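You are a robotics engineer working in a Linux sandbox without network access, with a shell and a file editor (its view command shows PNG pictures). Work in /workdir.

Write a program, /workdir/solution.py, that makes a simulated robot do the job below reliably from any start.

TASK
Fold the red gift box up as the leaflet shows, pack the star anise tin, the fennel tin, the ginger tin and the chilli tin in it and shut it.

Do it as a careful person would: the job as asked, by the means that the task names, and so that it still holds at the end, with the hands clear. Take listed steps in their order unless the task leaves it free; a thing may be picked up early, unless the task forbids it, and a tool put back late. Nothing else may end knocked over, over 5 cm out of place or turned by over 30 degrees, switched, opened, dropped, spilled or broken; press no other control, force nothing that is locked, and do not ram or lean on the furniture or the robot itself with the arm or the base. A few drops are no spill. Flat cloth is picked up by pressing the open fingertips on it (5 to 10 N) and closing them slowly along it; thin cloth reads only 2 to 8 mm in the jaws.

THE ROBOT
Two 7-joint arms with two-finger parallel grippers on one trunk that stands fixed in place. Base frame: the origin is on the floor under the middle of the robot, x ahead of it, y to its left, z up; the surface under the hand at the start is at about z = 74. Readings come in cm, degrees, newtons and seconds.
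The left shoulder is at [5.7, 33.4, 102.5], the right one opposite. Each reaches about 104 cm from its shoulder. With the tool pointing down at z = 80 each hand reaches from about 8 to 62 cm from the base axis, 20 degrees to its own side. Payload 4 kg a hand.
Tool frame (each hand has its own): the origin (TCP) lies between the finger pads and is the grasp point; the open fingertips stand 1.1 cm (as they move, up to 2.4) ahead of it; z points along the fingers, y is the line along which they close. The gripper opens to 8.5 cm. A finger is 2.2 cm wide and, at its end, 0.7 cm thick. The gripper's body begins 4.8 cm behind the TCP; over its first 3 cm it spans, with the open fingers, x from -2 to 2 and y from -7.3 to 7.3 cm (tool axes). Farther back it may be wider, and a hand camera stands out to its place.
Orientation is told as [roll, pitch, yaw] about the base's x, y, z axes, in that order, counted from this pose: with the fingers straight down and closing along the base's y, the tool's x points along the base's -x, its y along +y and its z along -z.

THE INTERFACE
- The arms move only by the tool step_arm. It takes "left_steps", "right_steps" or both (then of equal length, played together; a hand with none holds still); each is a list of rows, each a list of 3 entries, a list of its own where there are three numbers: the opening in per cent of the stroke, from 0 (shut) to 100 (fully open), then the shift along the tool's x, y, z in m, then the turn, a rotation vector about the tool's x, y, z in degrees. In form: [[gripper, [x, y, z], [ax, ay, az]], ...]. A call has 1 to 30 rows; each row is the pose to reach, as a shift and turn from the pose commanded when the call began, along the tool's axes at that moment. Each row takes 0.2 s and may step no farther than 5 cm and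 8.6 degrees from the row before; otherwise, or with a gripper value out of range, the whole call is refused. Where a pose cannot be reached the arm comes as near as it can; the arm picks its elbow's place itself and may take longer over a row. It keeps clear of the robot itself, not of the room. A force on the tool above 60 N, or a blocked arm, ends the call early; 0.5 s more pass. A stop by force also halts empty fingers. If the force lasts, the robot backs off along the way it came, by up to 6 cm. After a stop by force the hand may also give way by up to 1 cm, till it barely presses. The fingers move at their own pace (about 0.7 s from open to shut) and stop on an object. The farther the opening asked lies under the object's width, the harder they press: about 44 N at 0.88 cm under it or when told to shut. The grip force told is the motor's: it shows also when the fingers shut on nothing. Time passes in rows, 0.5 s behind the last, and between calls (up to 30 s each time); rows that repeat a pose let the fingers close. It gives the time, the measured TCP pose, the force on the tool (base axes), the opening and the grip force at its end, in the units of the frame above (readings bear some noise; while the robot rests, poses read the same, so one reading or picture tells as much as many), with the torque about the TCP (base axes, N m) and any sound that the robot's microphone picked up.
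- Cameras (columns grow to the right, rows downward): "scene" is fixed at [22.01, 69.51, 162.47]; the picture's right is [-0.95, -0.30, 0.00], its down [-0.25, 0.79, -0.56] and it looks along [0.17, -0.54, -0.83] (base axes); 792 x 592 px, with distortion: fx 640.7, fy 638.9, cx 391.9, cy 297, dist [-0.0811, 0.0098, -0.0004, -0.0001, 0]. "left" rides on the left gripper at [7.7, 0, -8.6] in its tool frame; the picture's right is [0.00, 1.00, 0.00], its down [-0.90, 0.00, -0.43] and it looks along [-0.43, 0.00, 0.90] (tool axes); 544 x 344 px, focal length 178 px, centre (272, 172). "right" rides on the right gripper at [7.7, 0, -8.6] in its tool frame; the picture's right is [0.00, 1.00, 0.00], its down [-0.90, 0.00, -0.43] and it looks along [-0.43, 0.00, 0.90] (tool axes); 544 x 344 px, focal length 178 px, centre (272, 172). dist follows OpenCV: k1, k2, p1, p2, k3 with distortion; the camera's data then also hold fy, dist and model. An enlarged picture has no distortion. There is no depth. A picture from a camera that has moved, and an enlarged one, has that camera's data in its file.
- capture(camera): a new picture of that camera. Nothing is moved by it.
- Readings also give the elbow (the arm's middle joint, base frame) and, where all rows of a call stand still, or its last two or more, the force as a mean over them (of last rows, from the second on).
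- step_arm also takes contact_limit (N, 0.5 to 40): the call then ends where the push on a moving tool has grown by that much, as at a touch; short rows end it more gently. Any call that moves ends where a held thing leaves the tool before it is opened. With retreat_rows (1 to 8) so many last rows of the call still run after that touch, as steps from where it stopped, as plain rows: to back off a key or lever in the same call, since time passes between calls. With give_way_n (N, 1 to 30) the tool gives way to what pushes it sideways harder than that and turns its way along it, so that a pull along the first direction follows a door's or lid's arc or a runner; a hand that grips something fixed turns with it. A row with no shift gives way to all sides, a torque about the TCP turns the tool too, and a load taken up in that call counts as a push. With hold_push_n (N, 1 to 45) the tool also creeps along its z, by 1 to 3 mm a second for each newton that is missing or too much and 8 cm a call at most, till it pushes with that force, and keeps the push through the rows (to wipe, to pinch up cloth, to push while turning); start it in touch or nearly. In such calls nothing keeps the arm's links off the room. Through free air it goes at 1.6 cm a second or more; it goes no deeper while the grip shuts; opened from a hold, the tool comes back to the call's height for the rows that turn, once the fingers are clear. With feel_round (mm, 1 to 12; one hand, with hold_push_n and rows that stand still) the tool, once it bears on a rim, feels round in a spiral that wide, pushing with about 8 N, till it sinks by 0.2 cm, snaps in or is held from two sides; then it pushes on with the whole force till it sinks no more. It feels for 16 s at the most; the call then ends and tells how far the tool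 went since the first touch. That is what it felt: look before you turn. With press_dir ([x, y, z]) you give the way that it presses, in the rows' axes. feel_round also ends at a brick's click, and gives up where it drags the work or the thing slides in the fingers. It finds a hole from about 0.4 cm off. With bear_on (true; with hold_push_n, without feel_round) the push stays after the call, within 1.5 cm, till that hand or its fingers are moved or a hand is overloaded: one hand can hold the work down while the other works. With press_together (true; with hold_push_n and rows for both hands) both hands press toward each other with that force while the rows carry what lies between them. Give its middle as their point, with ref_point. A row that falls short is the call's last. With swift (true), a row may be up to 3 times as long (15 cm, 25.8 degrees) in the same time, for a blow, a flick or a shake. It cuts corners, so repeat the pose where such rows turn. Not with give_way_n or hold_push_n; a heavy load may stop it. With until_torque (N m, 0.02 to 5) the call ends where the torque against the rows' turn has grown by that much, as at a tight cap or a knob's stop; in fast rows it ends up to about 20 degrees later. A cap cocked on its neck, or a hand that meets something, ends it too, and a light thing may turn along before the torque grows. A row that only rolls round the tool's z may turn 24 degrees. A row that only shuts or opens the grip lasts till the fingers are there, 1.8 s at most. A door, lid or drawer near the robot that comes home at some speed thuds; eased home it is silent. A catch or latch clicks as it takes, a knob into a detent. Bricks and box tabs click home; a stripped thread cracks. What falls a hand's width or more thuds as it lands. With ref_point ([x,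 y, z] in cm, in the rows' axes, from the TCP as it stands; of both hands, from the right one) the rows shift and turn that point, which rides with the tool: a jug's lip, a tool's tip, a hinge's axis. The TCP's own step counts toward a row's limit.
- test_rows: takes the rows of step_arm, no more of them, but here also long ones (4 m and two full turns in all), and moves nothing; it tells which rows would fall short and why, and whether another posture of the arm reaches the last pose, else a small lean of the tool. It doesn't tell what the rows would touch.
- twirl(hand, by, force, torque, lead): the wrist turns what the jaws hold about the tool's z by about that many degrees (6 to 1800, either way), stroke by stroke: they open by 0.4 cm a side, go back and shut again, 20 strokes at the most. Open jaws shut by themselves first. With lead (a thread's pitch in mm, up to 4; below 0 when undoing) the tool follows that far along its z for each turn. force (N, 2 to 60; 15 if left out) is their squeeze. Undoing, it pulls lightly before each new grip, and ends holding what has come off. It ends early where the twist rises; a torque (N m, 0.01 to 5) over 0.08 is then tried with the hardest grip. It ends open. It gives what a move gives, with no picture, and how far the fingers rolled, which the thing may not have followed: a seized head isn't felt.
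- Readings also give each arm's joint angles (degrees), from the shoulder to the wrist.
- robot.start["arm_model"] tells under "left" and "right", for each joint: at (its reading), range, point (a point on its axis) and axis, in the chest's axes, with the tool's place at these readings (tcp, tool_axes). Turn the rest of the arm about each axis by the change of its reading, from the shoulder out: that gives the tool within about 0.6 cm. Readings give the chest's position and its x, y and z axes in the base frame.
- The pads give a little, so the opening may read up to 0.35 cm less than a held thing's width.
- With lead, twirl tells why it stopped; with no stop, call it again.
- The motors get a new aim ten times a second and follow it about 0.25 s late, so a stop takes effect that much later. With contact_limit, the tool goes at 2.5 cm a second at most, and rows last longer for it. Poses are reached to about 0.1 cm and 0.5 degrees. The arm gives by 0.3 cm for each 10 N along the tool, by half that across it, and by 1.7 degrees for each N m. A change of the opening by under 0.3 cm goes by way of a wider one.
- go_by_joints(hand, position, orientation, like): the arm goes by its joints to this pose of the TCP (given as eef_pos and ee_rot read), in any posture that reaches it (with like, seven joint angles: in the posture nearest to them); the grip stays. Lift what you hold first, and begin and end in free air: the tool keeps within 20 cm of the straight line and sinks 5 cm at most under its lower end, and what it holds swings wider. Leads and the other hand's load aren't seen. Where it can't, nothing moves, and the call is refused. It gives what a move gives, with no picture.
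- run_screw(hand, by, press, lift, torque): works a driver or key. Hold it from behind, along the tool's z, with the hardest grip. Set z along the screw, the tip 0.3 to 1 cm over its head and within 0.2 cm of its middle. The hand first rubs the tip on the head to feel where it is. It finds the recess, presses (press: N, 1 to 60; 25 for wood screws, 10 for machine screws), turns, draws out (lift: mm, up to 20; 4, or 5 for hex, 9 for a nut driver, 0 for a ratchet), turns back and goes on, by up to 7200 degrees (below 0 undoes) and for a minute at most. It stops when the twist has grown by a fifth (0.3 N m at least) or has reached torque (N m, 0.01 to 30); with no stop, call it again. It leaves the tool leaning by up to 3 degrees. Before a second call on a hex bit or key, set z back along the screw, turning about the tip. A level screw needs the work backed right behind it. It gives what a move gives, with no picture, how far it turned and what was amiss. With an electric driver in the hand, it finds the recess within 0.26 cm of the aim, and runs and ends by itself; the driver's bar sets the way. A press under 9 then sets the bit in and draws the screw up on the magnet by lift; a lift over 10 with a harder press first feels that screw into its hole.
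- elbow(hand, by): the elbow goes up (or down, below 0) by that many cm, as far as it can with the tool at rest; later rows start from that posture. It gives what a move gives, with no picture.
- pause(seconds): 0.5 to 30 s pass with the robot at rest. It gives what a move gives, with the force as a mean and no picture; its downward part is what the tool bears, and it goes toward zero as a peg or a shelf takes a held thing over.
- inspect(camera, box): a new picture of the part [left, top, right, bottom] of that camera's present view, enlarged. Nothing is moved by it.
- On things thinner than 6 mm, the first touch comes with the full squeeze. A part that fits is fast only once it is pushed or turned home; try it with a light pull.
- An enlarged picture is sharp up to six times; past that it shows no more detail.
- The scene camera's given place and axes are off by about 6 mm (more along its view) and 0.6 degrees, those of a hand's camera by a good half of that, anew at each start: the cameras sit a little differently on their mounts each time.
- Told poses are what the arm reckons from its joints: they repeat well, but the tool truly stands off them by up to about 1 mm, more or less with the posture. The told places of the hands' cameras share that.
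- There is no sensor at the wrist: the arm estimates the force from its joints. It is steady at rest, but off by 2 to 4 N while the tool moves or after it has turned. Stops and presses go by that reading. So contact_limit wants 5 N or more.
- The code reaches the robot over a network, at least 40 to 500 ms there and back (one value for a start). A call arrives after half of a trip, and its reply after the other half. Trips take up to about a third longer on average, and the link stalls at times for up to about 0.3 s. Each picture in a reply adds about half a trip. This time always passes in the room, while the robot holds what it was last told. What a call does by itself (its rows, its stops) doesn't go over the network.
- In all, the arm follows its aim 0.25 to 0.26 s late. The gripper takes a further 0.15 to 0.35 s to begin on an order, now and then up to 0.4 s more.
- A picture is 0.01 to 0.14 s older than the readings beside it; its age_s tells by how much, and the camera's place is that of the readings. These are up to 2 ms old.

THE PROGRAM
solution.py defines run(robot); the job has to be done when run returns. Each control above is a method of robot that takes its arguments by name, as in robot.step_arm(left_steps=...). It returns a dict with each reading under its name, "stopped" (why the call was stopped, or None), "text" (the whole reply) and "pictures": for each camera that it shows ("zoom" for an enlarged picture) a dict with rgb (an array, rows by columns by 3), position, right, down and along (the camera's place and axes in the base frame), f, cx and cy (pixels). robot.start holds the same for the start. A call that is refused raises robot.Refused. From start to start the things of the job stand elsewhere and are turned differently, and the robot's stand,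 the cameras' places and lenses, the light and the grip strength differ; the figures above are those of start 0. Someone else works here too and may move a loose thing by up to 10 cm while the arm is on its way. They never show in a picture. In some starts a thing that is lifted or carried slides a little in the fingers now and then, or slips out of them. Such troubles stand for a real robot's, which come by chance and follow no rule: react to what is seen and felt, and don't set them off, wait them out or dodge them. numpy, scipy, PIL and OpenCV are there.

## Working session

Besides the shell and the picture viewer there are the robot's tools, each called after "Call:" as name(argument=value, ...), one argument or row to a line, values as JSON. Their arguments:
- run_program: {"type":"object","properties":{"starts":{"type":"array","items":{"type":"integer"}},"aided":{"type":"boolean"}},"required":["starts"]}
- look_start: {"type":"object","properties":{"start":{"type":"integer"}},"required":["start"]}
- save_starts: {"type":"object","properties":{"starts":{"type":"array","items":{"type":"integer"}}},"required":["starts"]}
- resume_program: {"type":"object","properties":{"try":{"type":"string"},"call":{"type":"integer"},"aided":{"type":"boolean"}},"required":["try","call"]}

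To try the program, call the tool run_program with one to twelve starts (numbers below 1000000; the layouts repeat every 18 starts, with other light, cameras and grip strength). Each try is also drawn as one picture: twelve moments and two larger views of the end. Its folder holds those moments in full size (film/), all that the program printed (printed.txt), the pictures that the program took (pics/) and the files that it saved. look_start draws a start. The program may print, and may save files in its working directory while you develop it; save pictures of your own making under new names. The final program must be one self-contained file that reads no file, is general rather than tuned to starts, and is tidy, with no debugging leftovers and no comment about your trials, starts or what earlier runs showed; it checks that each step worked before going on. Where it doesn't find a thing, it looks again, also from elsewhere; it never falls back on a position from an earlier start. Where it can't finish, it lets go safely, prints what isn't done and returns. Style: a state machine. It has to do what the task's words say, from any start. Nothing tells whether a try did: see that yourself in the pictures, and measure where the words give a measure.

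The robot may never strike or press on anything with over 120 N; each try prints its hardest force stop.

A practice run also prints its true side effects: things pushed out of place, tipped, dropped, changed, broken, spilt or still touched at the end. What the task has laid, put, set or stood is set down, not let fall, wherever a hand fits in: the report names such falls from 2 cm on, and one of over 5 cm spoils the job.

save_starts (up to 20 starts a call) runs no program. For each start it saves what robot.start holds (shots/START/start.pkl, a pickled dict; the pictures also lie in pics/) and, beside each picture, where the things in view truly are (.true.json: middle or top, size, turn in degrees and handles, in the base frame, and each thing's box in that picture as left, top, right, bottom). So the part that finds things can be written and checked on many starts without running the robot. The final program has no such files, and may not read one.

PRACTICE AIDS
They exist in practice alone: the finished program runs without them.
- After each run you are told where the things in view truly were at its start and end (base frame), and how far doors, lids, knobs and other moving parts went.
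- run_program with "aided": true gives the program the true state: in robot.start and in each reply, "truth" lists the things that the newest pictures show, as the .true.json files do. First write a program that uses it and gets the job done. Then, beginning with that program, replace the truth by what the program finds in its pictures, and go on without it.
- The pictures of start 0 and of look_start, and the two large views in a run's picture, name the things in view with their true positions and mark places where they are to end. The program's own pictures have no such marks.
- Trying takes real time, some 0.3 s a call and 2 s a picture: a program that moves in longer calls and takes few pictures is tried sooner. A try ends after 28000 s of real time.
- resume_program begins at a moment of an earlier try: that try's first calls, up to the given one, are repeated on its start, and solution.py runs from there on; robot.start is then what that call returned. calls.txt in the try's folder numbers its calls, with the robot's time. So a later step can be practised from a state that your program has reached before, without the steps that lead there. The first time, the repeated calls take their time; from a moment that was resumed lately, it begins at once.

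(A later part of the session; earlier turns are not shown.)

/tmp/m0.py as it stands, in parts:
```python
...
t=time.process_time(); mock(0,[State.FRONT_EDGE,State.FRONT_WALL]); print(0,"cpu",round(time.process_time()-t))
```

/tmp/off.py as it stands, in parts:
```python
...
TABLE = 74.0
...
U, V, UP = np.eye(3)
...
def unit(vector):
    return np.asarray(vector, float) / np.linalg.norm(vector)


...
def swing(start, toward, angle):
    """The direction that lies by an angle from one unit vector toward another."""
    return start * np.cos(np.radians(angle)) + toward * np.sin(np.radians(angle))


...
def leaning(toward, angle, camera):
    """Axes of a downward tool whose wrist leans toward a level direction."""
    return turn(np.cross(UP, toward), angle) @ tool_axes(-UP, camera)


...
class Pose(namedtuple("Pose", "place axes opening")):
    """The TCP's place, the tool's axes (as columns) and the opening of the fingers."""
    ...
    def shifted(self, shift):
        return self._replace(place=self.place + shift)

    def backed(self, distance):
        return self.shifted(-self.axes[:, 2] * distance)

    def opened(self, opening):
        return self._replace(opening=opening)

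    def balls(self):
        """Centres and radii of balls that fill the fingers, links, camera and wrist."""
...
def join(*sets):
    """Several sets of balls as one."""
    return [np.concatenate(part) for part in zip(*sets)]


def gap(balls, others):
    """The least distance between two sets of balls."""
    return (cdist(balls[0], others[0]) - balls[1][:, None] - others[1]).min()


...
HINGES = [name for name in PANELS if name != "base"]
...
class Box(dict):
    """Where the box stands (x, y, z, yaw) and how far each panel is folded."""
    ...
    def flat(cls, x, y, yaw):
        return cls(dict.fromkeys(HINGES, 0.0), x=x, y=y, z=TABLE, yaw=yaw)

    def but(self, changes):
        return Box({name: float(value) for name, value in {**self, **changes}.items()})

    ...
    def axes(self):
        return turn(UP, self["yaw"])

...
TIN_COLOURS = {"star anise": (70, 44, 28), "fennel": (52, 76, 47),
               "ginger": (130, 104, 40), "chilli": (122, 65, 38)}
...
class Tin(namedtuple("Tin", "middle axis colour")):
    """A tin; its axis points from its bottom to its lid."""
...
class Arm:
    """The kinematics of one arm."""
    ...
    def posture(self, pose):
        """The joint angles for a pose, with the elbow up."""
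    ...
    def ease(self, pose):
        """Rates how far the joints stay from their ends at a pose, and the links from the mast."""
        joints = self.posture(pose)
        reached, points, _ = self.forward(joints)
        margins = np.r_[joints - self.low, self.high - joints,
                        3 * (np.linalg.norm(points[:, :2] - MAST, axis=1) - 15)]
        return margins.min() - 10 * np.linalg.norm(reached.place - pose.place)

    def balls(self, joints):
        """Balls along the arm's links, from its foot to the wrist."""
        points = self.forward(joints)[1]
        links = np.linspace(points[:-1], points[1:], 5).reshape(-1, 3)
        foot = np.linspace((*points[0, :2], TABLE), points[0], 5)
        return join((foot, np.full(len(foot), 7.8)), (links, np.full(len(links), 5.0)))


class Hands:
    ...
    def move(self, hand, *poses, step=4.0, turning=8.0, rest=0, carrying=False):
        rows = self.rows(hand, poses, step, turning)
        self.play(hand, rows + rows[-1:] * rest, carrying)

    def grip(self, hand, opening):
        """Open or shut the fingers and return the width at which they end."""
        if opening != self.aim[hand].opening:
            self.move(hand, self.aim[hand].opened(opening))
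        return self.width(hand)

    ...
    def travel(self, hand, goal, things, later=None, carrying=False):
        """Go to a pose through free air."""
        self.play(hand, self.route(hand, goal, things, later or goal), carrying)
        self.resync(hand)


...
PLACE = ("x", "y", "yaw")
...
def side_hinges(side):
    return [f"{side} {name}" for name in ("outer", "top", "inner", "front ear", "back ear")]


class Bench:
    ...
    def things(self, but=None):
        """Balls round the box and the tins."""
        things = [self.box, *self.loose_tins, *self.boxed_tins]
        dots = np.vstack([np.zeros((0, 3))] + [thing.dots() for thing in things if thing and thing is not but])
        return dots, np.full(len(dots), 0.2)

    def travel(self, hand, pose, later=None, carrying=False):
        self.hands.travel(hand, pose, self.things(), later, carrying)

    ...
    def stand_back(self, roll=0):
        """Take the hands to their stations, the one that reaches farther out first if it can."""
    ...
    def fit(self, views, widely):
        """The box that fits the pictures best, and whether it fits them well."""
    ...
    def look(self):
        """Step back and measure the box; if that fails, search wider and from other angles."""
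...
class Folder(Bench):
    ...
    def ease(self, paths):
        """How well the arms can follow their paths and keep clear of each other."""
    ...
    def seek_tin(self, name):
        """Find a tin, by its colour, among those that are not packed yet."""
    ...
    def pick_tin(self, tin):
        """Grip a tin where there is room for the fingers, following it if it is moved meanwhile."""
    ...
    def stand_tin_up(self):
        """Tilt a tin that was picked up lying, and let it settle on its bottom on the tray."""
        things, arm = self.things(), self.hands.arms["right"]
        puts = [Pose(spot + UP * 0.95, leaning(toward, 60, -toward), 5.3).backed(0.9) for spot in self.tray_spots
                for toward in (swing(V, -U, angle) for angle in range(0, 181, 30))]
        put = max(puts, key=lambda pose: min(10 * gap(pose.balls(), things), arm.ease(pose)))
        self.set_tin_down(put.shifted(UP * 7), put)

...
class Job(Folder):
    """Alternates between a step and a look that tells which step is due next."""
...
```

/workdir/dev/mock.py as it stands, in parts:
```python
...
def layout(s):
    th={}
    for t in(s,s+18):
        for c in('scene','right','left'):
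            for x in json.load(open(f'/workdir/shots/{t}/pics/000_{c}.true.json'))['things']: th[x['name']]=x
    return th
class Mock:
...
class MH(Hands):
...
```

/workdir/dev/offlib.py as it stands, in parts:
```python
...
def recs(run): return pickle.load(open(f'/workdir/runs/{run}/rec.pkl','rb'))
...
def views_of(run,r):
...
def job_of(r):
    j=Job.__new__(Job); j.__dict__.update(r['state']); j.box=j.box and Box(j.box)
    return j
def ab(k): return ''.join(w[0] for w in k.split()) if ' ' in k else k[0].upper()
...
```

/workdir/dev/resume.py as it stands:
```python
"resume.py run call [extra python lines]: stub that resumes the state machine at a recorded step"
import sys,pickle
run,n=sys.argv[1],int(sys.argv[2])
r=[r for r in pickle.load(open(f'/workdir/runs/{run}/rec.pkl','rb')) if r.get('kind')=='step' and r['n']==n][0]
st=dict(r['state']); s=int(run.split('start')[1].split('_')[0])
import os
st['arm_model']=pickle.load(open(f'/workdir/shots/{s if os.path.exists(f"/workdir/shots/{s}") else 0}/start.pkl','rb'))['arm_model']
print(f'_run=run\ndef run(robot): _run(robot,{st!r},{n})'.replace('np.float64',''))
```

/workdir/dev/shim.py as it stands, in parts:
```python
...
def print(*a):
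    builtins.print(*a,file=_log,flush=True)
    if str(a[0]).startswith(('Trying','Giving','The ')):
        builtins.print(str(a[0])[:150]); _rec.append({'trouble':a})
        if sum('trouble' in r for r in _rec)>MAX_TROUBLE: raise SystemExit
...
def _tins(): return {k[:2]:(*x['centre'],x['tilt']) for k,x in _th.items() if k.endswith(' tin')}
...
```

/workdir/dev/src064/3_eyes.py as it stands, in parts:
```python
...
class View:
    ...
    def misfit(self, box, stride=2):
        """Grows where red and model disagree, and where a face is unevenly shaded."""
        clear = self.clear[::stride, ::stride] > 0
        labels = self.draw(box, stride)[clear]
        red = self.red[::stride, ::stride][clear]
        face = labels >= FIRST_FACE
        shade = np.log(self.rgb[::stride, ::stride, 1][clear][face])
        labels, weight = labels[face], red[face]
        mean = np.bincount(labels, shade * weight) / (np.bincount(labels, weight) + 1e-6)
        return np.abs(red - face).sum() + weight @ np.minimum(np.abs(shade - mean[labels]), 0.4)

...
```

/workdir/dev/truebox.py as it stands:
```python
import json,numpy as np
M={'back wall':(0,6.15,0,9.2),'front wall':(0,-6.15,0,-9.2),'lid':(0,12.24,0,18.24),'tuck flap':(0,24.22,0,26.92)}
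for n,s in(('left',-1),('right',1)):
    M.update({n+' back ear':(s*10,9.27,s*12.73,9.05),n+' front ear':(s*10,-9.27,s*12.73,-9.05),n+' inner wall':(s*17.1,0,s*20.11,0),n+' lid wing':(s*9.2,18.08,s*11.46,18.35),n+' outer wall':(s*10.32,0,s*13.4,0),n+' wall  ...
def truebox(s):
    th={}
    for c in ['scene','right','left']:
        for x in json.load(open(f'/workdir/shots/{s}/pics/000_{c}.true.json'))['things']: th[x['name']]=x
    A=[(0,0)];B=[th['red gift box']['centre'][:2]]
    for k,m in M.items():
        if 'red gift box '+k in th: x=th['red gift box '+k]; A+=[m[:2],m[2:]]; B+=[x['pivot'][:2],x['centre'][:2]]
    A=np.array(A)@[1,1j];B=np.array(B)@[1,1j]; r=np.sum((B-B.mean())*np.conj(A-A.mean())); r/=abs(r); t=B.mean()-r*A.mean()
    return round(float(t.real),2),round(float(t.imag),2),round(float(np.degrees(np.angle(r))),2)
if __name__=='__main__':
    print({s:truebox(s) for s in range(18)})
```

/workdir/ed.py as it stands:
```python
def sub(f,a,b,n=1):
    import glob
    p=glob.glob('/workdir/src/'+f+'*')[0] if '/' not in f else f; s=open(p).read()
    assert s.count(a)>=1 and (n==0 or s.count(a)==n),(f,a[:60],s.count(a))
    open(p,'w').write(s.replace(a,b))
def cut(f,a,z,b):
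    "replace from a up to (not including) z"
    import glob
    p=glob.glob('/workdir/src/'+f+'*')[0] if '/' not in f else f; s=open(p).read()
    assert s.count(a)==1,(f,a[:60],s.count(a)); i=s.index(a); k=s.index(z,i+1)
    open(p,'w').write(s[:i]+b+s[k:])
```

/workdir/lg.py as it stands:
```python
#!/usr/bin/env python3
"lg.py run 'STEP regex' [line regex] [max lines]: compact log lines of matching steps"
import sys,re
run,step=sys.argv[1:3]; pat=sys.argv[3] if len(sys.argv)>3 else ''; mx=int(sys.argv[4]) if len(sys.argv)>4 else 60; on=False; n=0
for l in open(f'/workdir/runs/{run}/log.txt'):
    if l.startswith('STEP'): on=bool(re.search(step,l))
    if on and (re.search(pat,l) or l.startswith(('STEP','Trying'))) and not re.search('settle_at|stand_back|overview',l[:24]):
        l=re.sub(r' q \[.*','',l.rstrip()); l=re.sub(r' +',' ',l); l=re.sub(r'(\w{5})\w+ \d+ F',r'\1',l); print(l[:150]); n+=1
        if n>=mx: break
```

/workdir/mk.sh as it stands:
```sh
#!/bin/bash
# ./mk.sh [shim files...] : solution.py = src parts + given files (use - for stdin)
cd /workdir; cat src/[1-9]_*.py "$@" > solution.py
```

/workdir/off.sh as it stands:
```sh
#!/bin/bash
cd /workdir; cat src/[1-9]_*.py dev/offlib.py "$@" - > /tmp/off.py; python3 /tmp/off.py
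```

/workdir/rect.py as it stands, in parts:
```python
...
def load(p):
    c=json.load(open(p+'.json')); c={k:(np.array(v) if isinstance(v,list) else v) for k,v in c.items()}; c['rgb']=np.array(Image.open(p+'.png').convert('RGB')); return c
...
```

View /tmp/a.png

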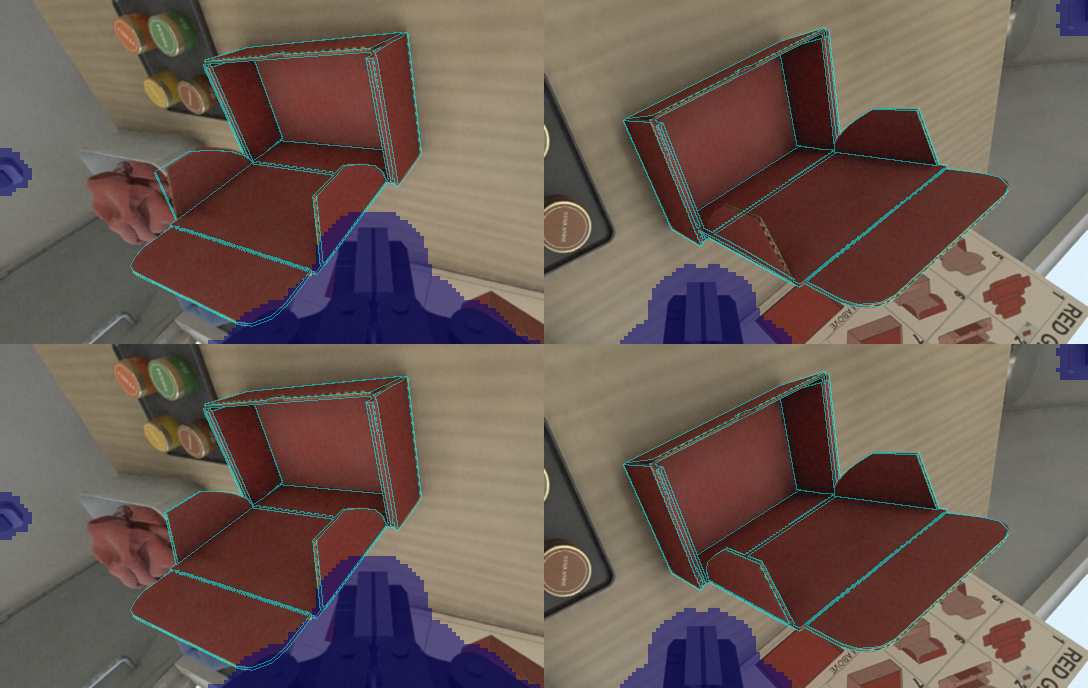

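```bash
cd /workdir; python3 - <<'E'
from ed import *
sub('3','''        """Grows where red and model disagree, and where a face is unevenly shaded."""''','''        """Grows where red and model disagree, and where a face is unevenly shaded.

        Red beside the model counts less than red missing in it, as other things are red too.
        """''')
sub('3','''        return np.abs(red - face).sum() + weight @ np.minimum(np.abs(shade - mean[labels]), 0.4)''','''        return ((1 - weight).sum() + 0.55 * red[~face].sum()
                + weight @ np.minimum(np.abs(shade - mean[labels]), 0.4))''')
E
cat > dev/refit.py <<'E'
run=sys.argv[1]; seen=set(); out=[]
for r in recs(run):
    if r.get('kind')=='finish' and r['n'] not in seen:
        seen.add(r['n']); j=job_of(r); b,good=j.fit(views_of(run,r),False); t=r['truth']
        fixed=[k for s in j.locked for k in side_hinges(s)]
        e=[f'{ab(k)}:{b[k]:.0f}/{t[k]:.0f}' for k in HINGES if k in t and k not in fixed and abs(b[k]-t[k])>4.5]+[f'{k}:{b[k]-t[k]:.2f}' for k,m in zip(PLACE,(.3,.3,1.2)) if k in t and abs(b[k]-t[k])>m]+['BAD']*(not good)
        if e: out.append(f"{r['n']} "+' '.join(e))
print(run,'; '.join(out))
E
export OMP_NUM_THREADS=1 OPENBLAS_NUM_THREADS=1; cat src/[1-9]_*.py dev/offlib.py dev/refit.py > /tmp/new.py; cat dev/src064/[1-9]_*.py dev/offlib.py dev/refit.py > /tmp/old.py; for v in old new; do echo $v; ls runs | grep ^064 | xargs -P2 -n1 python3 /tmp/$v.py | sort; done
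```

```text
old
064_start36 
064_start37 
064_start38 
064_start40 
064_start41 
064_start42 318 rw:58/89
064_start43 
064_start45 
064_start46 
064_start48 
064_start52 
064_start53 
new
064_start36 
064_start37 
064_start38 
064_start40 
064_start41 
064_start42 
064_start43 
064_start45 
064_start46 
064_start48 
064_start52 
064_start53 
```

```bash
cd /workdir; grep -n 'STEP TIN' runs/064_start37/log.txt | head -2; cat > dev/lay.py <<'E'
_jr=Job.run
def jr(j):
    tin=j.seek_tin('star anise'); j.pick_tin(tin); H=j.hands
    put=Pose(np.array([*LAY,TABLE+2.9]),leaning(TOW,68,-TOW),3.).backed(1.55)
    j.travel('right',put.shifted(UP*8)); H.move('right',put,step=1.5); H.grip('right',5.5); H.move('right',put.opened(5.5).shifted(UP*12),step=1.5)
    j.look(); print('LAID',_tins()); _jr(j)
Job.run=jr
E
n=$(grep 'STEP TIN star' runs/064_start37/log.txt | awk '{print $6}'); echo $n; (python3 dev/resume.py 064_start37 $n; cat dev/lay.py; echo "LAY=(40,-8); TOW=-V; STOP_AFTER='LID'") | ./mk.sh dev/shim.py -
```

```text
323:STEP TIN star anise call 332 t 880.4
348:STEP TIN fennel call 354 t 944.6
332
```

```bash
cd /workdir; (python3 dev/resume.py 064_start37 332; cat dev/lay.py; echo "LAY=(49,-5); TOW=unit(-U-.6*V); STOP_AFTER='LID'") | ./mk.sh dev/shim.py -; ./off.sh <<'E'
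A=Arm(pickle.load(open('/workdir/shots/1/start.pkl','rb')),'right'); TOW=unit(-U-.6*V)
put=Pose(np.array([49,-5,TABLE+2.9]),leaning(TOW,68,-TOW),3.).backed(1.55); print(A.ease(put),A.posture(put),(put.balls()[0][:,2]-put.balls()[1]).min())
E
```

```text
1.266344367539225 [  40.05   74.3     4.96  143.73   -5.57 -105.23   -8.83] 75.71797073568663
```

Call:
resume_program(
  try="064_start37",
  call=332,
  aided=true,
)

```text
start 37: the program crashed; ended at 935 s after 28 calls; force stops 0; side effects: gb anise is still touched; picture: runs/065_start37/film.png
truly, at the start (base frame, cm): red gift box middle [44.5, 18.3, 74.1], turned -59.0 degrees; star anise tin middle [46.5, -30.0, 76.0], turned -102.0 degrees; red gift box inside top [44.8, 18.5, 74.3], turned -59.0 degrees; fennel tin middle [44.0, -22.6, 76.0], turned -77.0 degrees; ginger tin middle [39.1, -32.4, 76.0], turned -52.0 degrees; chilli tin middle [36.6, -25.0, 76.0], turned -27.0 degrees; spice tray middle [41.6, -27.5, 74.6], turned -72.0 degrees; red gift box front wall middle [36.6, 13.5, 74.1], turned to 0.0 degrees (shut 90.0, open 0.0); red gift box right outer wall middle [51.5, 6.8, 74.1], turned to 0.0 degrees (shut 90.0, open 0.0); red gift box right front ear middle [43.4, 2.7, 74.1], turned to -0.0 degrees (shut 90.0, open 0.0); red gift box right wall top middle [53.2, 4.0, 74.1], turned to 0.0 degrees (shut 90.0, open 0.0); red gift box back wall middle [52.3, 23.1, 74.1], turned to -0.0 degrees (shut 90.0, open 0.0); red gift box right back ear middle [58.9, 12.1, 74.1], turned to 0.0 degrees (shut 90.0, open 0.0); red gift box right inner wall middle [55.0, 1.1, 74.1], turned to 0.0 degrees (shut 90.0, open 0.0); red gift box left outer wall middle [37.5, 29.7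, 74.1], turned to 0.0 degrees (shut 90.0, open 0.0); red gift box left front ear middle [30.1, 24.4, 74.1], turned to -0.0 degrees (shut 90.0, open 0.0)
truly, at the end (base frame, cm): red gift box middle [44.0, 16.1, 74.1], turned -90.0 degrees; star anise tin middle [49.9, -6.9, 84.8], turned 135.0 degrees; red gift box inside top [44.4, 16.1, 74.3], turned -90.0 degrees; fennel tin middle [44.0, -22.6, 76.0], turned -77.0 degrees; ginger tin middle [39.1, -32.4, 76.0], turned -52.0 degrees; chilli tin middle [36.6, -25.0, 76.0], turned -27.0 degrees; red gift box right lid wing middle [50.6, 6.9, 86.7], turned to 89.5 degrees (shut 90.0, open 0.0); red gift box right wall top middle [44.0, 6.1, 80.3], turned to 89.4 degrees (shut 90.0, open 0.0); red gift box right back ear middle [47.7, 6.1, 77.3], turned to 89.5 degrees (shut 90.0, open 0.0); red gift box right outer wall middle [44.0, 5.8, 77.2], turned to 89.5 degrees (shut 90.0, open 0.0); red gift box right inner wall middle [44.0, 6.5, 77.3], turned to 89.9 degrees (shut 90.0, open 0.0); red gift box left lid wing middle [50.7, 25.3, 86.7], turned to 89.6 degrees (shut 90.0, open 0.0); red gift box right front ear middle [40.4, 6.1, 77.2], turned to 89.5 degrees (shut 90.0, open 0.0); red gift box left wall top middle [44.1, 26.1, 80.2], turned to 92.4 degrees (shut 90.0, open 0.0); red gift box left front ear middle [40.5, 26.1, 77.2], turned to 89.5 degrees (shut 90.0, open 0.0); red gift box left outer wall middle [44.1, 26.5, 77.2], turned to 89.5 degrees (shut 90.0, open 0.0)
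truly, parts that move: red gift box front wall turns from 90 (shut) to 0 (open) degrees: 0 at the start, 0 to 161.5 on the way, 87.5 at the end; red gift box right outer wall turns from 90 (shut) to 0 (open) degrees: 0 at the start, -1.5 to 90.5 on the way, 89.5 at the end; red gift box right front ear turns from 90 (shut) to 0 (open) degrees: -0 at the start, -75.1 to 154.3 on the way, 89.5 at the end; red gift box right wall top turns from 90 (shut) to 0 (open) degrees: 0 at the start, -0.7 to 98.2 on the way, 89.4 at the end; red gift box back wall turns from 90 (shut) to 0 (open) degrees: -0 at the start, -0.1 to 91.2 on the way, 84.8 at the end; red gift box right back ear turns from 90 (shut) to 0 (open) degrees: 0 at the start, -4.7 to 155.2 on the way, 89.5 at the end; red gift box right inner wall turns from 90 (shut) to 0 (open) degrees: 0 at the start, 0 to 110.9 on the way, 89.9 at the end; red gift box left outer wall turns from 90 (shut) to 0 (open) degrees: 0 at the start, -0.1 to 90.5 on the way, 89.5 at the end
^^^^^^^^^^^^^^^^^^^^^^^^^^^^^^^^^^^^^^^^^^^^^^^^^^^^^^^^^^^^^^^^^^^^^^^^^^^^^^^^^^^^^^^^^^^^^^^^^^^^^^^^^^^^^^^^^^^^^^^^^^^^^^^^^^^^^^^^^^^^^^^^^^^^^^^^^^^^^^^^^^^^^^^^^^^^^^^^^^^^^^^^^^^^^^^^^^^^^^^^^^^^^^^^^^^^^^^^^^^^^^^^^^^^^^^^^^^^^^^^^^^^^^^^^^^^^^^^^^^^^^^^^^^^^^^^^^^^^^^^^^^^^^^^^^^^^^^^^^^^^^^^^^^^^^^^^^^^^^^^^^^^^^^^^^^^^^^^^^^^^^^^^^^^^^^^^^^^^^^^^^^^^^^^^^^^^^^^^^^^^^^^^^^^^^^^^^^^^^^^^^^^^^^^^^^^^^^^^^^^^^^^^^^^^^^^^^^^^^^^^^^^^^^^^^^^^^^^^^^^^^^^^^^^^^^^^^^^^^^^^^^^^^^^^^^^^^^^^^^^^^^^^^^^^^^^^^^^^^^^^^^^^^^^^^^^^^^^^^^^^^^^^^^^^^^^^^^^^^^^^^^^^^^^^^^^^^^^^^^^^^^^^^^^^^^^^^^^^^^^^^^^^^^^^^^^^^^^^^^^^^^^^^^^^^^^^^^^^^^^^^^^^^^^^^^^^^^^^^^^^^^^^^^^^^^^^^^^^^^^^^^^^^^^^^^^^^^^^^^^^^^^^^^^^^^^^^^^^^^^^^^^^^^^^^^^^^^^^^^^^^^^^^^^^^^^^^^^^^^^^^^^^^^^^^^^^^^^^^^^^^^^^^^^^^^^^^^^^^^^^^^^^^^^^^^^^^^^^^^^^^^^^^^^^^^^^^^^^^^^^^^^^^^^^^^^^^^^^^^^^^^^^^^^^^^^^^^^^^^^^^^^^^^^^^^^^^^^^^^^^^^^^^^^^^^^^^^^^^^^^^^^^^^^^^^^^^^^^^^^^^^^^^^^^^^^^^^^^^^^^^^^^^^^^^^^^^^^^^^^^^^^^^^^^^^^^^^^^^^^^^^^^^^^^^^^^^^^^^^^^^^^^^^^^^^^^^^^^^^^^^^^^^^^^^^^^^^^^^^^^^^^^^^^^^^^^^^^^^^^^^^^^^^^^^^^^^^^^^^^^^^^^^^^^^^^^^^^^^^^^^^^^^^^^^^^^^^^^^^^^^^^^^^^^^^^^^^^^^^^^^^^^^^^^^^^^^^^^^^^^^^^^^^^^^^^^^^^^^^^^^^^^^^^^^^^^^^^^^^^^^^^^^^^^^^^^^^^^^^^^^^^^^^^^^^^^^^^^^^^^^^^^^^^^^^^^^^^^^^^^^^^^^^^^^^^^^^^^^^^^^^^^^^^^^^^^^^^^^^^^^^^^^^^^^^^^^^^^^^^^^^^^^^^^^^^^^^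^^^^^^^^^^^^^^^^^^^^^^^^^^^^^^^^^^^^^^^^^^^^^^^^^^^^^^^^^^^^^^^^^^^^^^^^^^^^^^^^^^^^^^^^^^^^^
  File "solution.py", line 1751, in run
    try: j.run()
         ~~~~~^^
  File "solution.py", line 1760, in jr
    j.travel('right',put.shifted(UP*8)); H.move('right',put,step=1.5); H.grip('right',5.5); H.move('right',put.opened(5.5).shifted(UP*12),step=1.5)
    ~~~~~~~~^^^^^^^^^^^^^^^^^^^^^^^^^^^
  File "solution.py", line 882, in travel
    self.hands.travel(hand, pose, self.things(), later, carrying)
    ~~~~~~~~~~~~~~~~~^^^^^^^^^^^^^^^^^^^^^^^^^^^^^^^^^^^^^^^^^^^^
  File "solution.py", line 519, in travel
    self.play(hand, self.route(hand, goal, things, later or goal), carrying)
    ~~~~~~~~~^^^^^^^^^^^^^^^^^^^^^^^^^^^^^^^^^^^^^^^^^^^^^^^^^^^^^^^^^^^^^^^
  File "solution.py", line 429, in play
    require(not short or (float(short[2]) < 1.5 and float(short[3]) < 10),
    ~~~~~~~^^^^^^^^^^^^^^^^^^^^^^^^^^^^^^^^^^^^^^^^^^^^^^^^^^^^^^^^^^^^^^^
            "a pose is out of reach")
            ^^^^^^^^^^^^^^^^^^^^^^^^^
  File "solution.py", line 38, in require
    raise Trouble(complaint)
<run_path>.Trouble: a pose is out of reach
```

```bash
cd /workdir; sed -i 's/def run(robot): _run(robot,{st!r},{n})/_S={st!r}\\ndef run(robot): _run(robot,_S,{n})/' dev/resume.py; ./off.sh dev/mock.py <<'E'
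for n in range(18):
    r=Mock(n); j=Job(r); j.hands=H=MH(r); th=layout(n); H.log=[]
    j.box=Box.flat(44,16,-90).but({**dict.fromkeys(HINGES,90),'back':85,'lid':-16,'tuck':53}); j.stand_back()
    T=[Tin(np.array(th[k+' tin']['centre']),UP,c) for k,c in TIN_COLOURS.items()]; j.tray_spots=[t.middle for t in T]; out=[]
    for k in(1,2,3):
        j.loose_tins=T[k:]
        j.set_tin_down=lambda o,p:out.append((round(H.arms['right'].ease(p)),round(H.arms['right'].ease(o)),round(float(gap(p.balls(),j.things())),1),round(np.degrees(np.arctan2(-p.axes[1,2],-p.axes[0,2]))),int(H.arms['right'].posture(p)[5])))
        j.stand_tin_up()
    print(n,out)
A=H.arms['right']
for a in range(-180,180,30):
    TOW=swing(U,V,a); put=Pose(np.array([42,-8,TABLE+2.9]),leaning(TOW,62,-TOW),3.).backed(1.55); print(a,round(A.ease(put)),A.posture(put).round())
E
```

```text
0 [(17, 21, 0.6, 120, 80), (17, 21, 2.0, 120, 80), (17, 21, 2.0, 120, 80)]
1 [(13, 18, 0.5, -90, 70), (16, 20, 1.7, 90, 75), (16, 20, 2.2, 90, 75)]
2 [(8, -2, 0.4, -90, 49), (4, 1, 1.7, -120, 56), (8, -2, 2.3, -90, 49)]
3 [(7, 14, 1.4, -90, 66), (15, 18, 1.5, 90, 81), (15, 18, 1.5, 90, 81)]
4 [(14, 18, 2.5, -90, 78), (17, 22, 2.3, -90, 76), (17, 22, 2.3, -90, 76)]
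5 [(16, 22, 2.4, -90, 68), (23, 29, 2.4, -90, 67), (23, 29, 2.4, -90, 67)]
6 [(19, 18, 0.4, 90, 94), (8, -3, 1.2, 180, 61), (8, -3, 2.0, 180, 61)]
7 [(9, 13, 2.0, 120, 74), (9, 13, 2.0, 120, 74), (15, 19, 3.5, 120, 76)]
8 [(12, 15, 2.3, 90, 79), (12, 15, 2.3, 90, 79), (16, 20, 1.9, 90, 78)]
9 [(6, -5, 0.4, -90, 54), (9, 12, 1.7, 90, 81), (9, 12, 1.7, 90, 81)]
10 [(4, 7, 0.9, 90, 75), (6, 3, 1.6, -90, 48), (10, 13, 4.3, 90, 81)]
11 [(9, -2, 1.1, -120, 51), (9, -2, 1.1, -120, 51), (9, -2, 5.4, -120, 51)]
12 [(15, 19, 1.3, 90, 86), (15, 19, 2.8, 90, 86), (15, 19, 2.8, 90, 86)]
13 [(12, 17, 1.6, -90, 73), (12, 17, 1.6, -90, 73), (12, 17, 5.9, -90, 73)]
14 [(5, 13, 0.4, -90, 61), (15, 20, 1.2, 120, 73), (15, 20, 1.2, 120, 73)]
15 [(7, 14, 0.8, 120, 63), (10, 1, 2.7, 150, 59), (17, 21, 1.9, 90, 76)]
16 [(6, 9, 0.4, 90, 78), (12, 15, 1.2, 90, 82), (12, 15, 1.2, 90, 82)]
17 [(10, 14, 2.3, 90, 74), (10, 14, 2.8, 90, 74), (11, 17, 2.2, 90, 71)]
-180 7 [ 76.  63.   3. 138. 116.  67. 157.]
-150 -11 [  51.   80.   10.  156.  -14. -114.  -24.]
-120 -1 [  -2.   68.   -3.  146. -130.   79. -149.]
-90 -5 [  -8.   60.   -2.  120.  -84.   60. -180.]
-60 16 [ -1.  64.  -1.  93. -51.  74. 158.]
-30 20 [  9.  73.  -1.  64. -34.  97. 153.]
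0 -3 [ 21.  83.  -0.  35. -21. 120. 159.]
30 -21 [ 33.  93.   0.  11.  -4. 138. 176.]
60 -10 [  45.   87.    0.   26.   17.  126. -162.]
90 13 [  56.   76.    1.   55.   30.  104. -154.]
120 20 [  67.   66.    1.   83.   45.   81. -155.]
150 4 [  75.   60.    2.  112.   71.   63. -171.]
```

```bash
cd /workdir; sed -i 's/leaning(TOW,68/leaning(TOW,63/' dev/lay.py; (python3 dev/resume.py 064_start37 332; cat dev/lay.py; echo "LAY=(42,-8); TOW=swing(U,V,-42); STOP_AFTER='LID'") | ./mk.sh dev/shim.py -; python3 -c "import solution"
```

```text
(no output)
```

Call:
resume_program(
  try="064_start37",
  call=332,
  aided=true,
)

```text
start 37: the program ran to its end; ended at 1296 s after 148 calls; force stops 0; side effects: none; picture: runs/066_start37/film.png
truly, at the start (base frame, cm): red gift box middle [44.5, 18.3, 74.1], turned -59.0 degrees; star anise tin middle [46.5, -30.0, 76.0], turned -102.0 degrees; red gift box inside top [44.8, 18.5, 74.3], turned -59.0 degrees; fennel tin middle [44.0, -22.6, 76.0], turned -77.0 degrees; ginger tin middle [39.1, -32.4, 76.0], turned -52.0 degrees; chilli tin middle [36.6, -25.0, 76.0], turned -27.0 degrees; spice tray middle [41.6, -27.5, 74.6], turned -72.0 degrees; red gift box front wall middle [36.6, 13.5, 74.1], turned to 0.0 degrees (shut 90.0, open 0.0); red gift box right outer wall middle [51.5, 6.8, 74.1], turned to 0.0 degrees (shut 90.0, open 0.0); red gift box right front ear middle [43.4, 2.7, 74.1], turned to -0.0 degrees (shut 90.0, open 0.0); red gift box right wall top middle [53.2, 4.0, 74.1], turned to 0.0 degrees (shut 90.0, open 0.0); red gift box back wall middle [52.3, 23.1, 74.1], turned to -0.0 degrees (shut 90.0, open 0.0); red gift box right back ear middle [58.9, 12.1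, 74.1], turned to 0.0 degrees (shut 90.0, open 0.0); red gift box right inner wall middle [55.0, 1.1, 74.1], turned to 0.0 degrees (shut 90.0, open 0.0); red gift box left outer wall middle [37.5, 29.7, 74.1], turned to 0.0 degrees (shut 90.0, open 0.0); red gift box left front ear middle [30.1, 24.4, 74.1], turned to -0.0 degrees (shut 90.0, open 0.0)
truly, at the end (base frame, cm): red gift box middle [44.0, 16.1, 74.1], turned -90.0 degrees; star anise tin middle [46.8, 19.5, 75.9], turned 158.0 degrees; red gift box inside top [44.4, 16.1, 74.3], turned -90.0 degrees; fennel tin middle [47.1, 12.9, 75.9], turned -57.0 degrees; ginger tin middle [41.8, 19.6, 75.9], turned 26.0 degrees; chilli tin middle [41.6, 12.9, 75.9], turned 54.0 degrees; red gift box right lid wing middle [50.6, 6.9, 86.7], turned to 89.5 degrees (shut 90.0, open 0.0); red gift box left lid wing middle [50.7, 25.3, 86.7], turned to 89.6 degrees (shut 90.0, open 0.0); red gift box left wall top middle [44.1, 26.1, 80.2], turned to 92.4 degrees (shut 90.0, open 0.0); red gift box right wall top middle [44.0, 6.1, 80.3], turned to 89.4 degrees (shut 90.0, open 0.0); red gift box tuck flap middle [53.2, 16.1, 93.8], turned to 52.3 degrees (shut 90.0, open 0.0); red gift box left front ear middle [40.5, 26.2, 77.2], turned to 89.5 degrees (shut 90.0, open 0.0); red gift box left outer wall middle [44.1, 26.5, 77.2], turned to 89.5 degrees (shut 90.0, open 0.0); red gift box right outer wall middle [44.0, 5.8, 77.2], turned to 89.5 degrees (shut 90.0, open 0.0); red gift box right front ear middle [40.4, 6.1, 77.2], turned to 89.5 degrees (shut 90.0, open 0.0); red gift box right inner wall middle [44.0, 6.5, 77.3], turned to 89.9 degrees (shut 90.0, open 0.0)
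truly, parts that move: red gift box front wall turns from 90 (shut) to 0 (open) degrees: 0 at the start, 0 to 87.5 on the way, 87.5 at the end; red gift box right outer wall turns from 90 (shut) to 0 (open) degrees: 0 at the start, 0 to 89.5 on the way, 89.5 at the end; red gift box right front ear turns from 90 (shut) to 0 (open) degrees: -0 at the start, -0 to 89.5 on the way, 89.5 at the end; red gift box right wall top turns from 90 (shut) to 0 (open) degrees: 0 at the start, 0 to 89.4 on the way, 89.4 at the end; red gift box back wall turns from 90 (shut) to 0 (open) degrees: -0 at the start, -0 to 84.8 on the way, 84.8 at the end; red gift box right back ear turns from 90 (shut) to 0 (open) degrees: 0 at the start, 0 to 0 on the way, 0 at the end; red gift box right inner wall turns from 90 (shut) to 0 (open) degrees: 0 at the start, 0 to 89.9 on the way, 89.9 at the end; red gift box left outer wall turns from 90 (shut) to 0 (open) degrees: 0 at the start, 0 to 89.5 on the way, 89.5 at the end
Trying to pack the star anise tin: the tin is no longer where it was
```

```bash
cd /workdir && grep LAID runs/066_start37/log.txt | head; ./lg.py 066_start37 'TIN star' '' 80 | cut -c1-220; cat runs/066_start37/printed.txt | tail -30 | cut -c1-220
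```

```text
LAID {'st': (43.0, -8.4, 76.2, 86), 'fe': (44.0, -22.6, 76.0, 0), 'gi': (39.1, -32.4, 76.0, 0), 'ch': (36.6, -25.0, 76.0, 0)}
STEP TIN star anise call 353 t 937.6
 tins 357 3 [0.11 0.14 0.21]
 tins 361 3 [0.11 0.21 0.27]
 . 362 s r pick_ [ 3 -2 1] w 0.0 32.3 T=52 lw=90 rw=90 x=44.0 y=16.1 yaw=-90.5 {'st': (43.0, -8.4, 76.2, 86), 'fe': (44.0, -22.6, 76.0, 0), 'gi': (39.
 . 363 s r pick_ [2 0 1] w 5.95 0.0 T=52 lw=90 rw=90 x=44.0 y=16.1 yaw=-90.5 {'st': (43.0, -8.4, 76.2, 86), 'fe': (44.0, -22.6, 76.0, 0), 'gi': (39.1,
 . 365 s r pick_ [ 1 -2 0] w 5.95 0.1 T=52 lw=90 rw=90 x=44.0 y=16.1 yaw=-90.5 {'st': (43.0, -8.4, 76.2, 86), 'fe': (44.0, -22.6, 76.0, 0), 'gi': (39.
 . 367 s r touch 465 F [2 1 2] w 5.95 0.1 T=52 lw=90 rw=90 x=44.0 y=16.1 yaw=-90.5 
 . 368 s r pick_ [2 1 3] w 4.49 41.7 T=52 lw=90 rw=90 x=44.0 y=16.1 yaw=-90.5 {'st': (43.0, -8.4, 76.2, 86), 'fe': (44.0, -22.6, 76.0, 0), 'gi': (39.1
 . 369 s r pick_ [ 2 3 -1] w 4.49 42.0 T=52 lw=90 rw=90 x=44.0 y=16.1 yaw=-90.5 {'st': (43.0, -8.5, 83.7, 86), 'fe': (44.0, -22.6, 76.0, 0), 'gi': (39
 . 370 s r set_t [1 2 2] w 4.49 41.2 F=88 B=85 L=-14 T=52 lw=90 x=44.0 y=16.1 yaw=-90.5 {'st': (46.5, -29.3, 84.2, 26), 'fe': (44.0, -22.6, 76.0, 0), 
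 . 371 s r set_t [ 0 3 -1] w 4.49 42.2 F=88 B=85 L=-14 T=52 lw=90 x=44.0 y=16.1 yaw=-90.5 {'st': (46.4, -29.3, 79.0, 27), 'fe': (44.0, -22.6, 76.0, 0)
 . 372 s r touch 465 F [-1 -1 1] w 4.49 42.2 F=88 B=85 L=-14 T=52 lw=90 x=44.0 y=16.1 yaw=-90.5 
 . 373 s r set_t [-1 -1 1] w 5.3 0.0 F=88 B=85 L=-14 T=52 lw=90 x=44.0 y=16.1 yaw=-90.5 {'st': (46.4, -29.7, 76.0, 0), 'fe': (44.0, -22.6, 76.0, 0), '
 . 374 s r set_t [-1 0 2] w 5.3 0.1 F=88 B=85 L=-14 T=52 lw=90 x=44.0 y=16.1 yaw=-90.5 {'st': (46.4, -29.7, 76.0, 0), 'fe': (44.0, -22.6, 76.0, 0), 'g
 finish 379 share 0.68 miss 0/81675 err [ 0.05 0.05 -0.03] li:90/87 | L=-14 T=52 lw=90 rw=90 x=44.0 y=16.1 yaw=-90.5
 tins 379 0
STEP TIN star anise call 379 t 1012.0
 tins 383 4 [0.11 0.16 0.11 0.18]
 . 384 s r pick_ [ 1 -2 1] w 0.0 33.6 F=88 L=-14 T=52 lw=90 x=44.0 y=16.1 yaw=-90.5 {'st': (46.4, -29.7, 76.0, 0), 'fe': (44.0, -22.6, 76.0, 0), 'gi':
 . 385 s r pick_ [-2 -1 4] w 5.95 0.1 L=-14 T=52 lw=90 x=44.0 y=16.1 yaw=-90.5 {'st': (42.1, -28.0, 76.0, 0), 'fe': (44.0, -22.6, 76.0, 0), 'gi': (38.
 tins 386 3 [0.07 0.16 0.2 ]
Trying to pack the star anise tin: the tin is no longer where it was
 . 387 s r let_g [-2 -1 3] w 7.17 0.2 L=-14 T=52 lw=90 x=44.0 y=16.1 yaw=-90.5 
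 . 388 s r let_g [-1 -2 0] w 7.17 0.1 F=88 L=-14 T=52 lw=90 x=44.0 y=16.1 yaw=-90.5 
 finish 393 share 0.68 miss 0/82536 err [ 0.04 0.07 -0.04] li:90/87 | T=52 lw=90 rw=90 x=44.0 y=16.1 yaw=-90.5
 finish 393 share 0.68 miss 0/82532 err [ 0.04 0.07 -0.04] li:90/87 | T=52 lw=90 rw=90 x=44.0 y=16.1 yaw=-90.5
 tins 393 0
STEP TIN star anise call 393 t 1055.2
 tins 397 4 [0.16 0.11 0.14 0.1 ]
 . 398 s r pick_ [ 1 -1 1] w 5.98 0.0 F=88 L=-14 T=52 lw=90 x=44.0 y=16.1 yaw=-90.5 {'st': (42.1, -28.0, 76.0, 0), 'fe': (44.0, -22.6, 76.0, 0), 'gi':
 tins 399 3 [0.27 0.3 0.2 ]
 . 400 s r pick_ [ 0 -4 0] w 5.98 0.1 F=88 L=-14 T=52 lw=90 x=44.0 y=16.1 yaw=-90.5 {'st': (42.1, -28.0, 76.0, 0), 'fe': (44.0, -22.6, 76.0, 0), 'gi':
 tins 401 2 [0.27 0.3 ]
 . 402 s r touch 465 F [2 0 2] w 5.98 0.0 F=88 L=-14 T=52 lw=90 x=44.0 y=16.1 yaw=-90.5 
 . 403 s r pick_ [1 0 2] w 4.56 41.9 F=88 L=-14 T=52 lw=90 x=44.0 y=16.1 yaw=-90.5 {'st': (42.0, -27.9, 76.0, 0), 'fe': (44.0, -22.6, 76.0, 0), 'gi': 
 . 404 s r pick_ [0 1 0] w 4.56 41.3 F=88 L=-14 T=52 lw=90 x=44.0 y=16.1 yaw=-90.5 {'st': (42.0, -27.9, 83.5, 0), 'fe': (44.0, -22.6, 76.0, 0), 'gi': 
 . 405 s r set_t [-2 2 2] w 4.56 42.2 F=88 B=85 L=-14 lw=90 x=44.0 y=16.1 yaw=-90.5 {'st': (41.3, 19.5, 83.4, 0), 'fe': (44.0, -22.6, 76.0, 0), 'gi': 
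 . 406 s r set_t [-1 4 2] w 4.56 42.0 F=88 B=85 L=-14 lw=90 x=44.0 y=16.1 yaw=-90.5 {'st': (46.8, 19.5, 77.7, 0), 'fe': (44.0, -22.6, 76.0, 0), 'gi': 
 . 407 s r touch 465 F [-2 -1 3] w 4.56 41.9 F=88 B=85 L=-14 lw=90 x=44.0 y=16.1 yaw=-90.5 
 . 408 s r set_t [-1 0 0] w 5.37 0.1 F=88 B=85 L=-14 lw=90 x=44.0 y=16.1 yaw=-90.5 {'st': (46.8, 19.5, 75.9, 0), 'fe': (44.0, -22.6, 76.0, 0), 'gi': (
 . 409 s r set_t [-1 0 0] w 5.37 0.1 F=88 B=85 L=-14 lw=90 x=44.0 y=16.1 yaw=-90.5 {'st': (46.8, 19.5, 75.9, 0), 'fe': (44.0, -22.6, 76.0, 0), 'gi': (
 finish 414 share 0.68 miss 236/80498 err [ 0.06 0.08 -0.05] li:90/87 | T=52 lw=90 rw=90 x=44.0 y=16.1 yaw=-90.5
 finish 414 share 0.67 miss 236/80518 err [ 0.06 0.08 -0.05] li:90/87 | T=52 lw=90 rw=90 x=44.0 y=16.1 yaw=-90.5
 tins 414 1 [0.18]
Trying to pack the star anise tin: the tin is no longer where it was
```

```bash
cd /workdir && cat dev/lay.py; ls runs/066_start37 runs/066_start37/pics | head -80; wc -l src/*.py
```

```text
_jr=Job.run
def jr(j):
    tin=j.seek_tin('star anise'); j.pick_tin(tin); H=j.hands
    put=Pose(np.array([*LAY,TABLE+2.9]),leaning(TOW,63,-TOW),3.).backed(1.55)
    j.travel('right',put.shifted(UP*8)); H.move('right',put,step=1.5); H.grip('right',5.5); H.move('right',put.opened(5.5).shifted(UP*12),step=1.5)
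    j.look(); print('LAID',_tins()); _jr(j)
Job.run=jr
runs/066_start37:
calls.txt
film
film.png
log.txt
pics
printed.txt
rec.pkl
solution.py

runs/066_start37/pics:
385_zoom.json
385_zoom.png
389_right.json
389_right.png
392_zoom.json
392_zoom.png
394_zoom.json
394_zoom.png
406_zoom.json
406_zoom.png
407_zoom.json
407_zoom.png
411_right.json
411_right.png
415_right.json
415_right.png
419_zoom.json
419_zoom.png
421_zoom.json
421_zoom.png
433_zoom.json
433_zoom.png
434_zoom.json
434_zoom.png
438_right.json
438_right.png
442_zoom.json
442_zoom.png
448_zoom.json
448_zoom.png
449_zoom.json
449_zoom.png
453_right.json
453_right.png
455_zoom.json
455_zoom.png
457_zoom.json
457_zoom.png
470_zoom.json
470_zoom.png
471_zoom.json
471_zoom.png
475_right.json
475_right.png
478_zoom.json
478_zoom.png
480_zoom.json
480_zoom.png
493_zoom.json
493_zoom.png
494_zoom.json
494_zoom.png
498_right.json
498_right.png
501_zoom.json
501_zoom.png
503_zoom.json
503_zoom.png
516_zoom.json
516_zoom.png
517_zoom.json
517_zoom.png
521_right.json
521_right.png
524_zoom.json
524_zoom.png
526_zoom.json
526_zoom.png
539_zoom.json
  313 src/1_model.py
  209 src/2_hands.py
  325 src/3_eyes.py
  208 src/4_work.py
  526 src/5_steps.py
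  101 src/6_job.py
 1682 total
```

```bash
cd /workdir && ./mk.sh && wc solution.py && python3 -m pyflakes solution.py 2>&1 | head; grep -nE "truth|open\(|pickle|_tins\(|STOP_AFTER|imwrite|\.save\(|start ?[0-9]+|trial" solution.py | head; sed -n 1,60p solution.py; grep -n "print(" solution.py
```

```text
 1682  9541 82010 solution.py
python3.13: No module named pyflakes
810:def find_tins(views, middle, reach):
952:            self.note_tins([view], WORK_AREA, 45)
955:    def note_tins(self, views, middle, reach):
961:        found = [tin for tin in find_tins(views, middle, reach) if not self.in_box(tin)]
1011:            self.boxed_tins = [tin for tin in find_tins(views, box.origin, 10) if self.in_box(tin)]
1473:                self.note_tins(views, tin.middle, 12)
"""Fold the flat gift box, pack the four spice tins into it and shut it.

The program is a state machine. After every step it looks at the box with both
hand cameras, fits a hinged model of the card to the pictures, and takes the
first step of the leaflet that is not done yet; a step that failed is thus
simply taken again.

Lengths are in cm, angles in degrees and forces in N. In the box frame u points
to the right, v from the front wall to the back wall and w up.
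"""
import re
from collections import Counter, namedtuple
from enum import Enum
from itertools import islice, product
from operator import itemgetter

import cv2
import numpy as np
from scipy.optimize import linear_sum_assignment
from scipy.spatial.distance import cdist
from scipy.spatial.transform import Rotation

TABLE = 74.0
MAST = np.array([-6.4, 0.0])     # the robot's own mast, between its arms
HANDS = ("left", "right")
OTHER = {"left": "right", "right": "left"}
SIGN = {"left": -1, "right": 1, "front": -1, "back": 1}
U, V, UP = np.eye(3)
first_item = itemgetter(0)


class Trouble(Exception):
    """A step did not go as it should."""


def require(condition, complaint):
    if not condition:
        raise Trouble(complaint)


# ---------------------------------------------------------------- geometry

def unit(vector):
    return np.asarray(vector, float) / np.linalg.norm(vector)


def turn(axis, angle):
    """The rotation matrix for an angle about an axis."""
    return cv2.Rodrigues(unit(axis) * np.radians(angle))[0]


def rotvec(matrix):
    return np.degrees(Rotation.from_matrix(matrix).as_rotvec())


def from_rotvec(vector):
    return cv2.Rodrigues(np.radians(vector))[0]


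def swing(start, toward, angle):
481:            print(f"The {hand} arm keeps its posture: {refusal}")
758:def match_print(views, box):
912:            print(f"The {order[0]} hand waits for the other one: {trouble}")
996:            box = box.but({"back": 90, "lid": match_print(views, box) or box["back"] + box["lid"] - 90})
1053:                print(f"The {hand} hand could not draw back: {trouble}")
1165:        def footprint(stage):
1170:        ends = np.vstack([footprint(box), footprint(box.but(goal))])
1171:        far = max(self.far_limit, footprint(box.but(goal))[:, 0].max())
1175:            stage["x"] -= max(0, footprint(stage)[:, 0].max() - far)
1176:            stage["y"] += max(0, ends[:, 1].min() - footprint(stage)[:, 1].min())
1664:                print(f"Giving up: could not {title}. Not done: {'; '.join(left)}.")
1669:                print(f"Trying to {title}: {trouble}")
1678:        print("The box is folded, packed and shut.")
```

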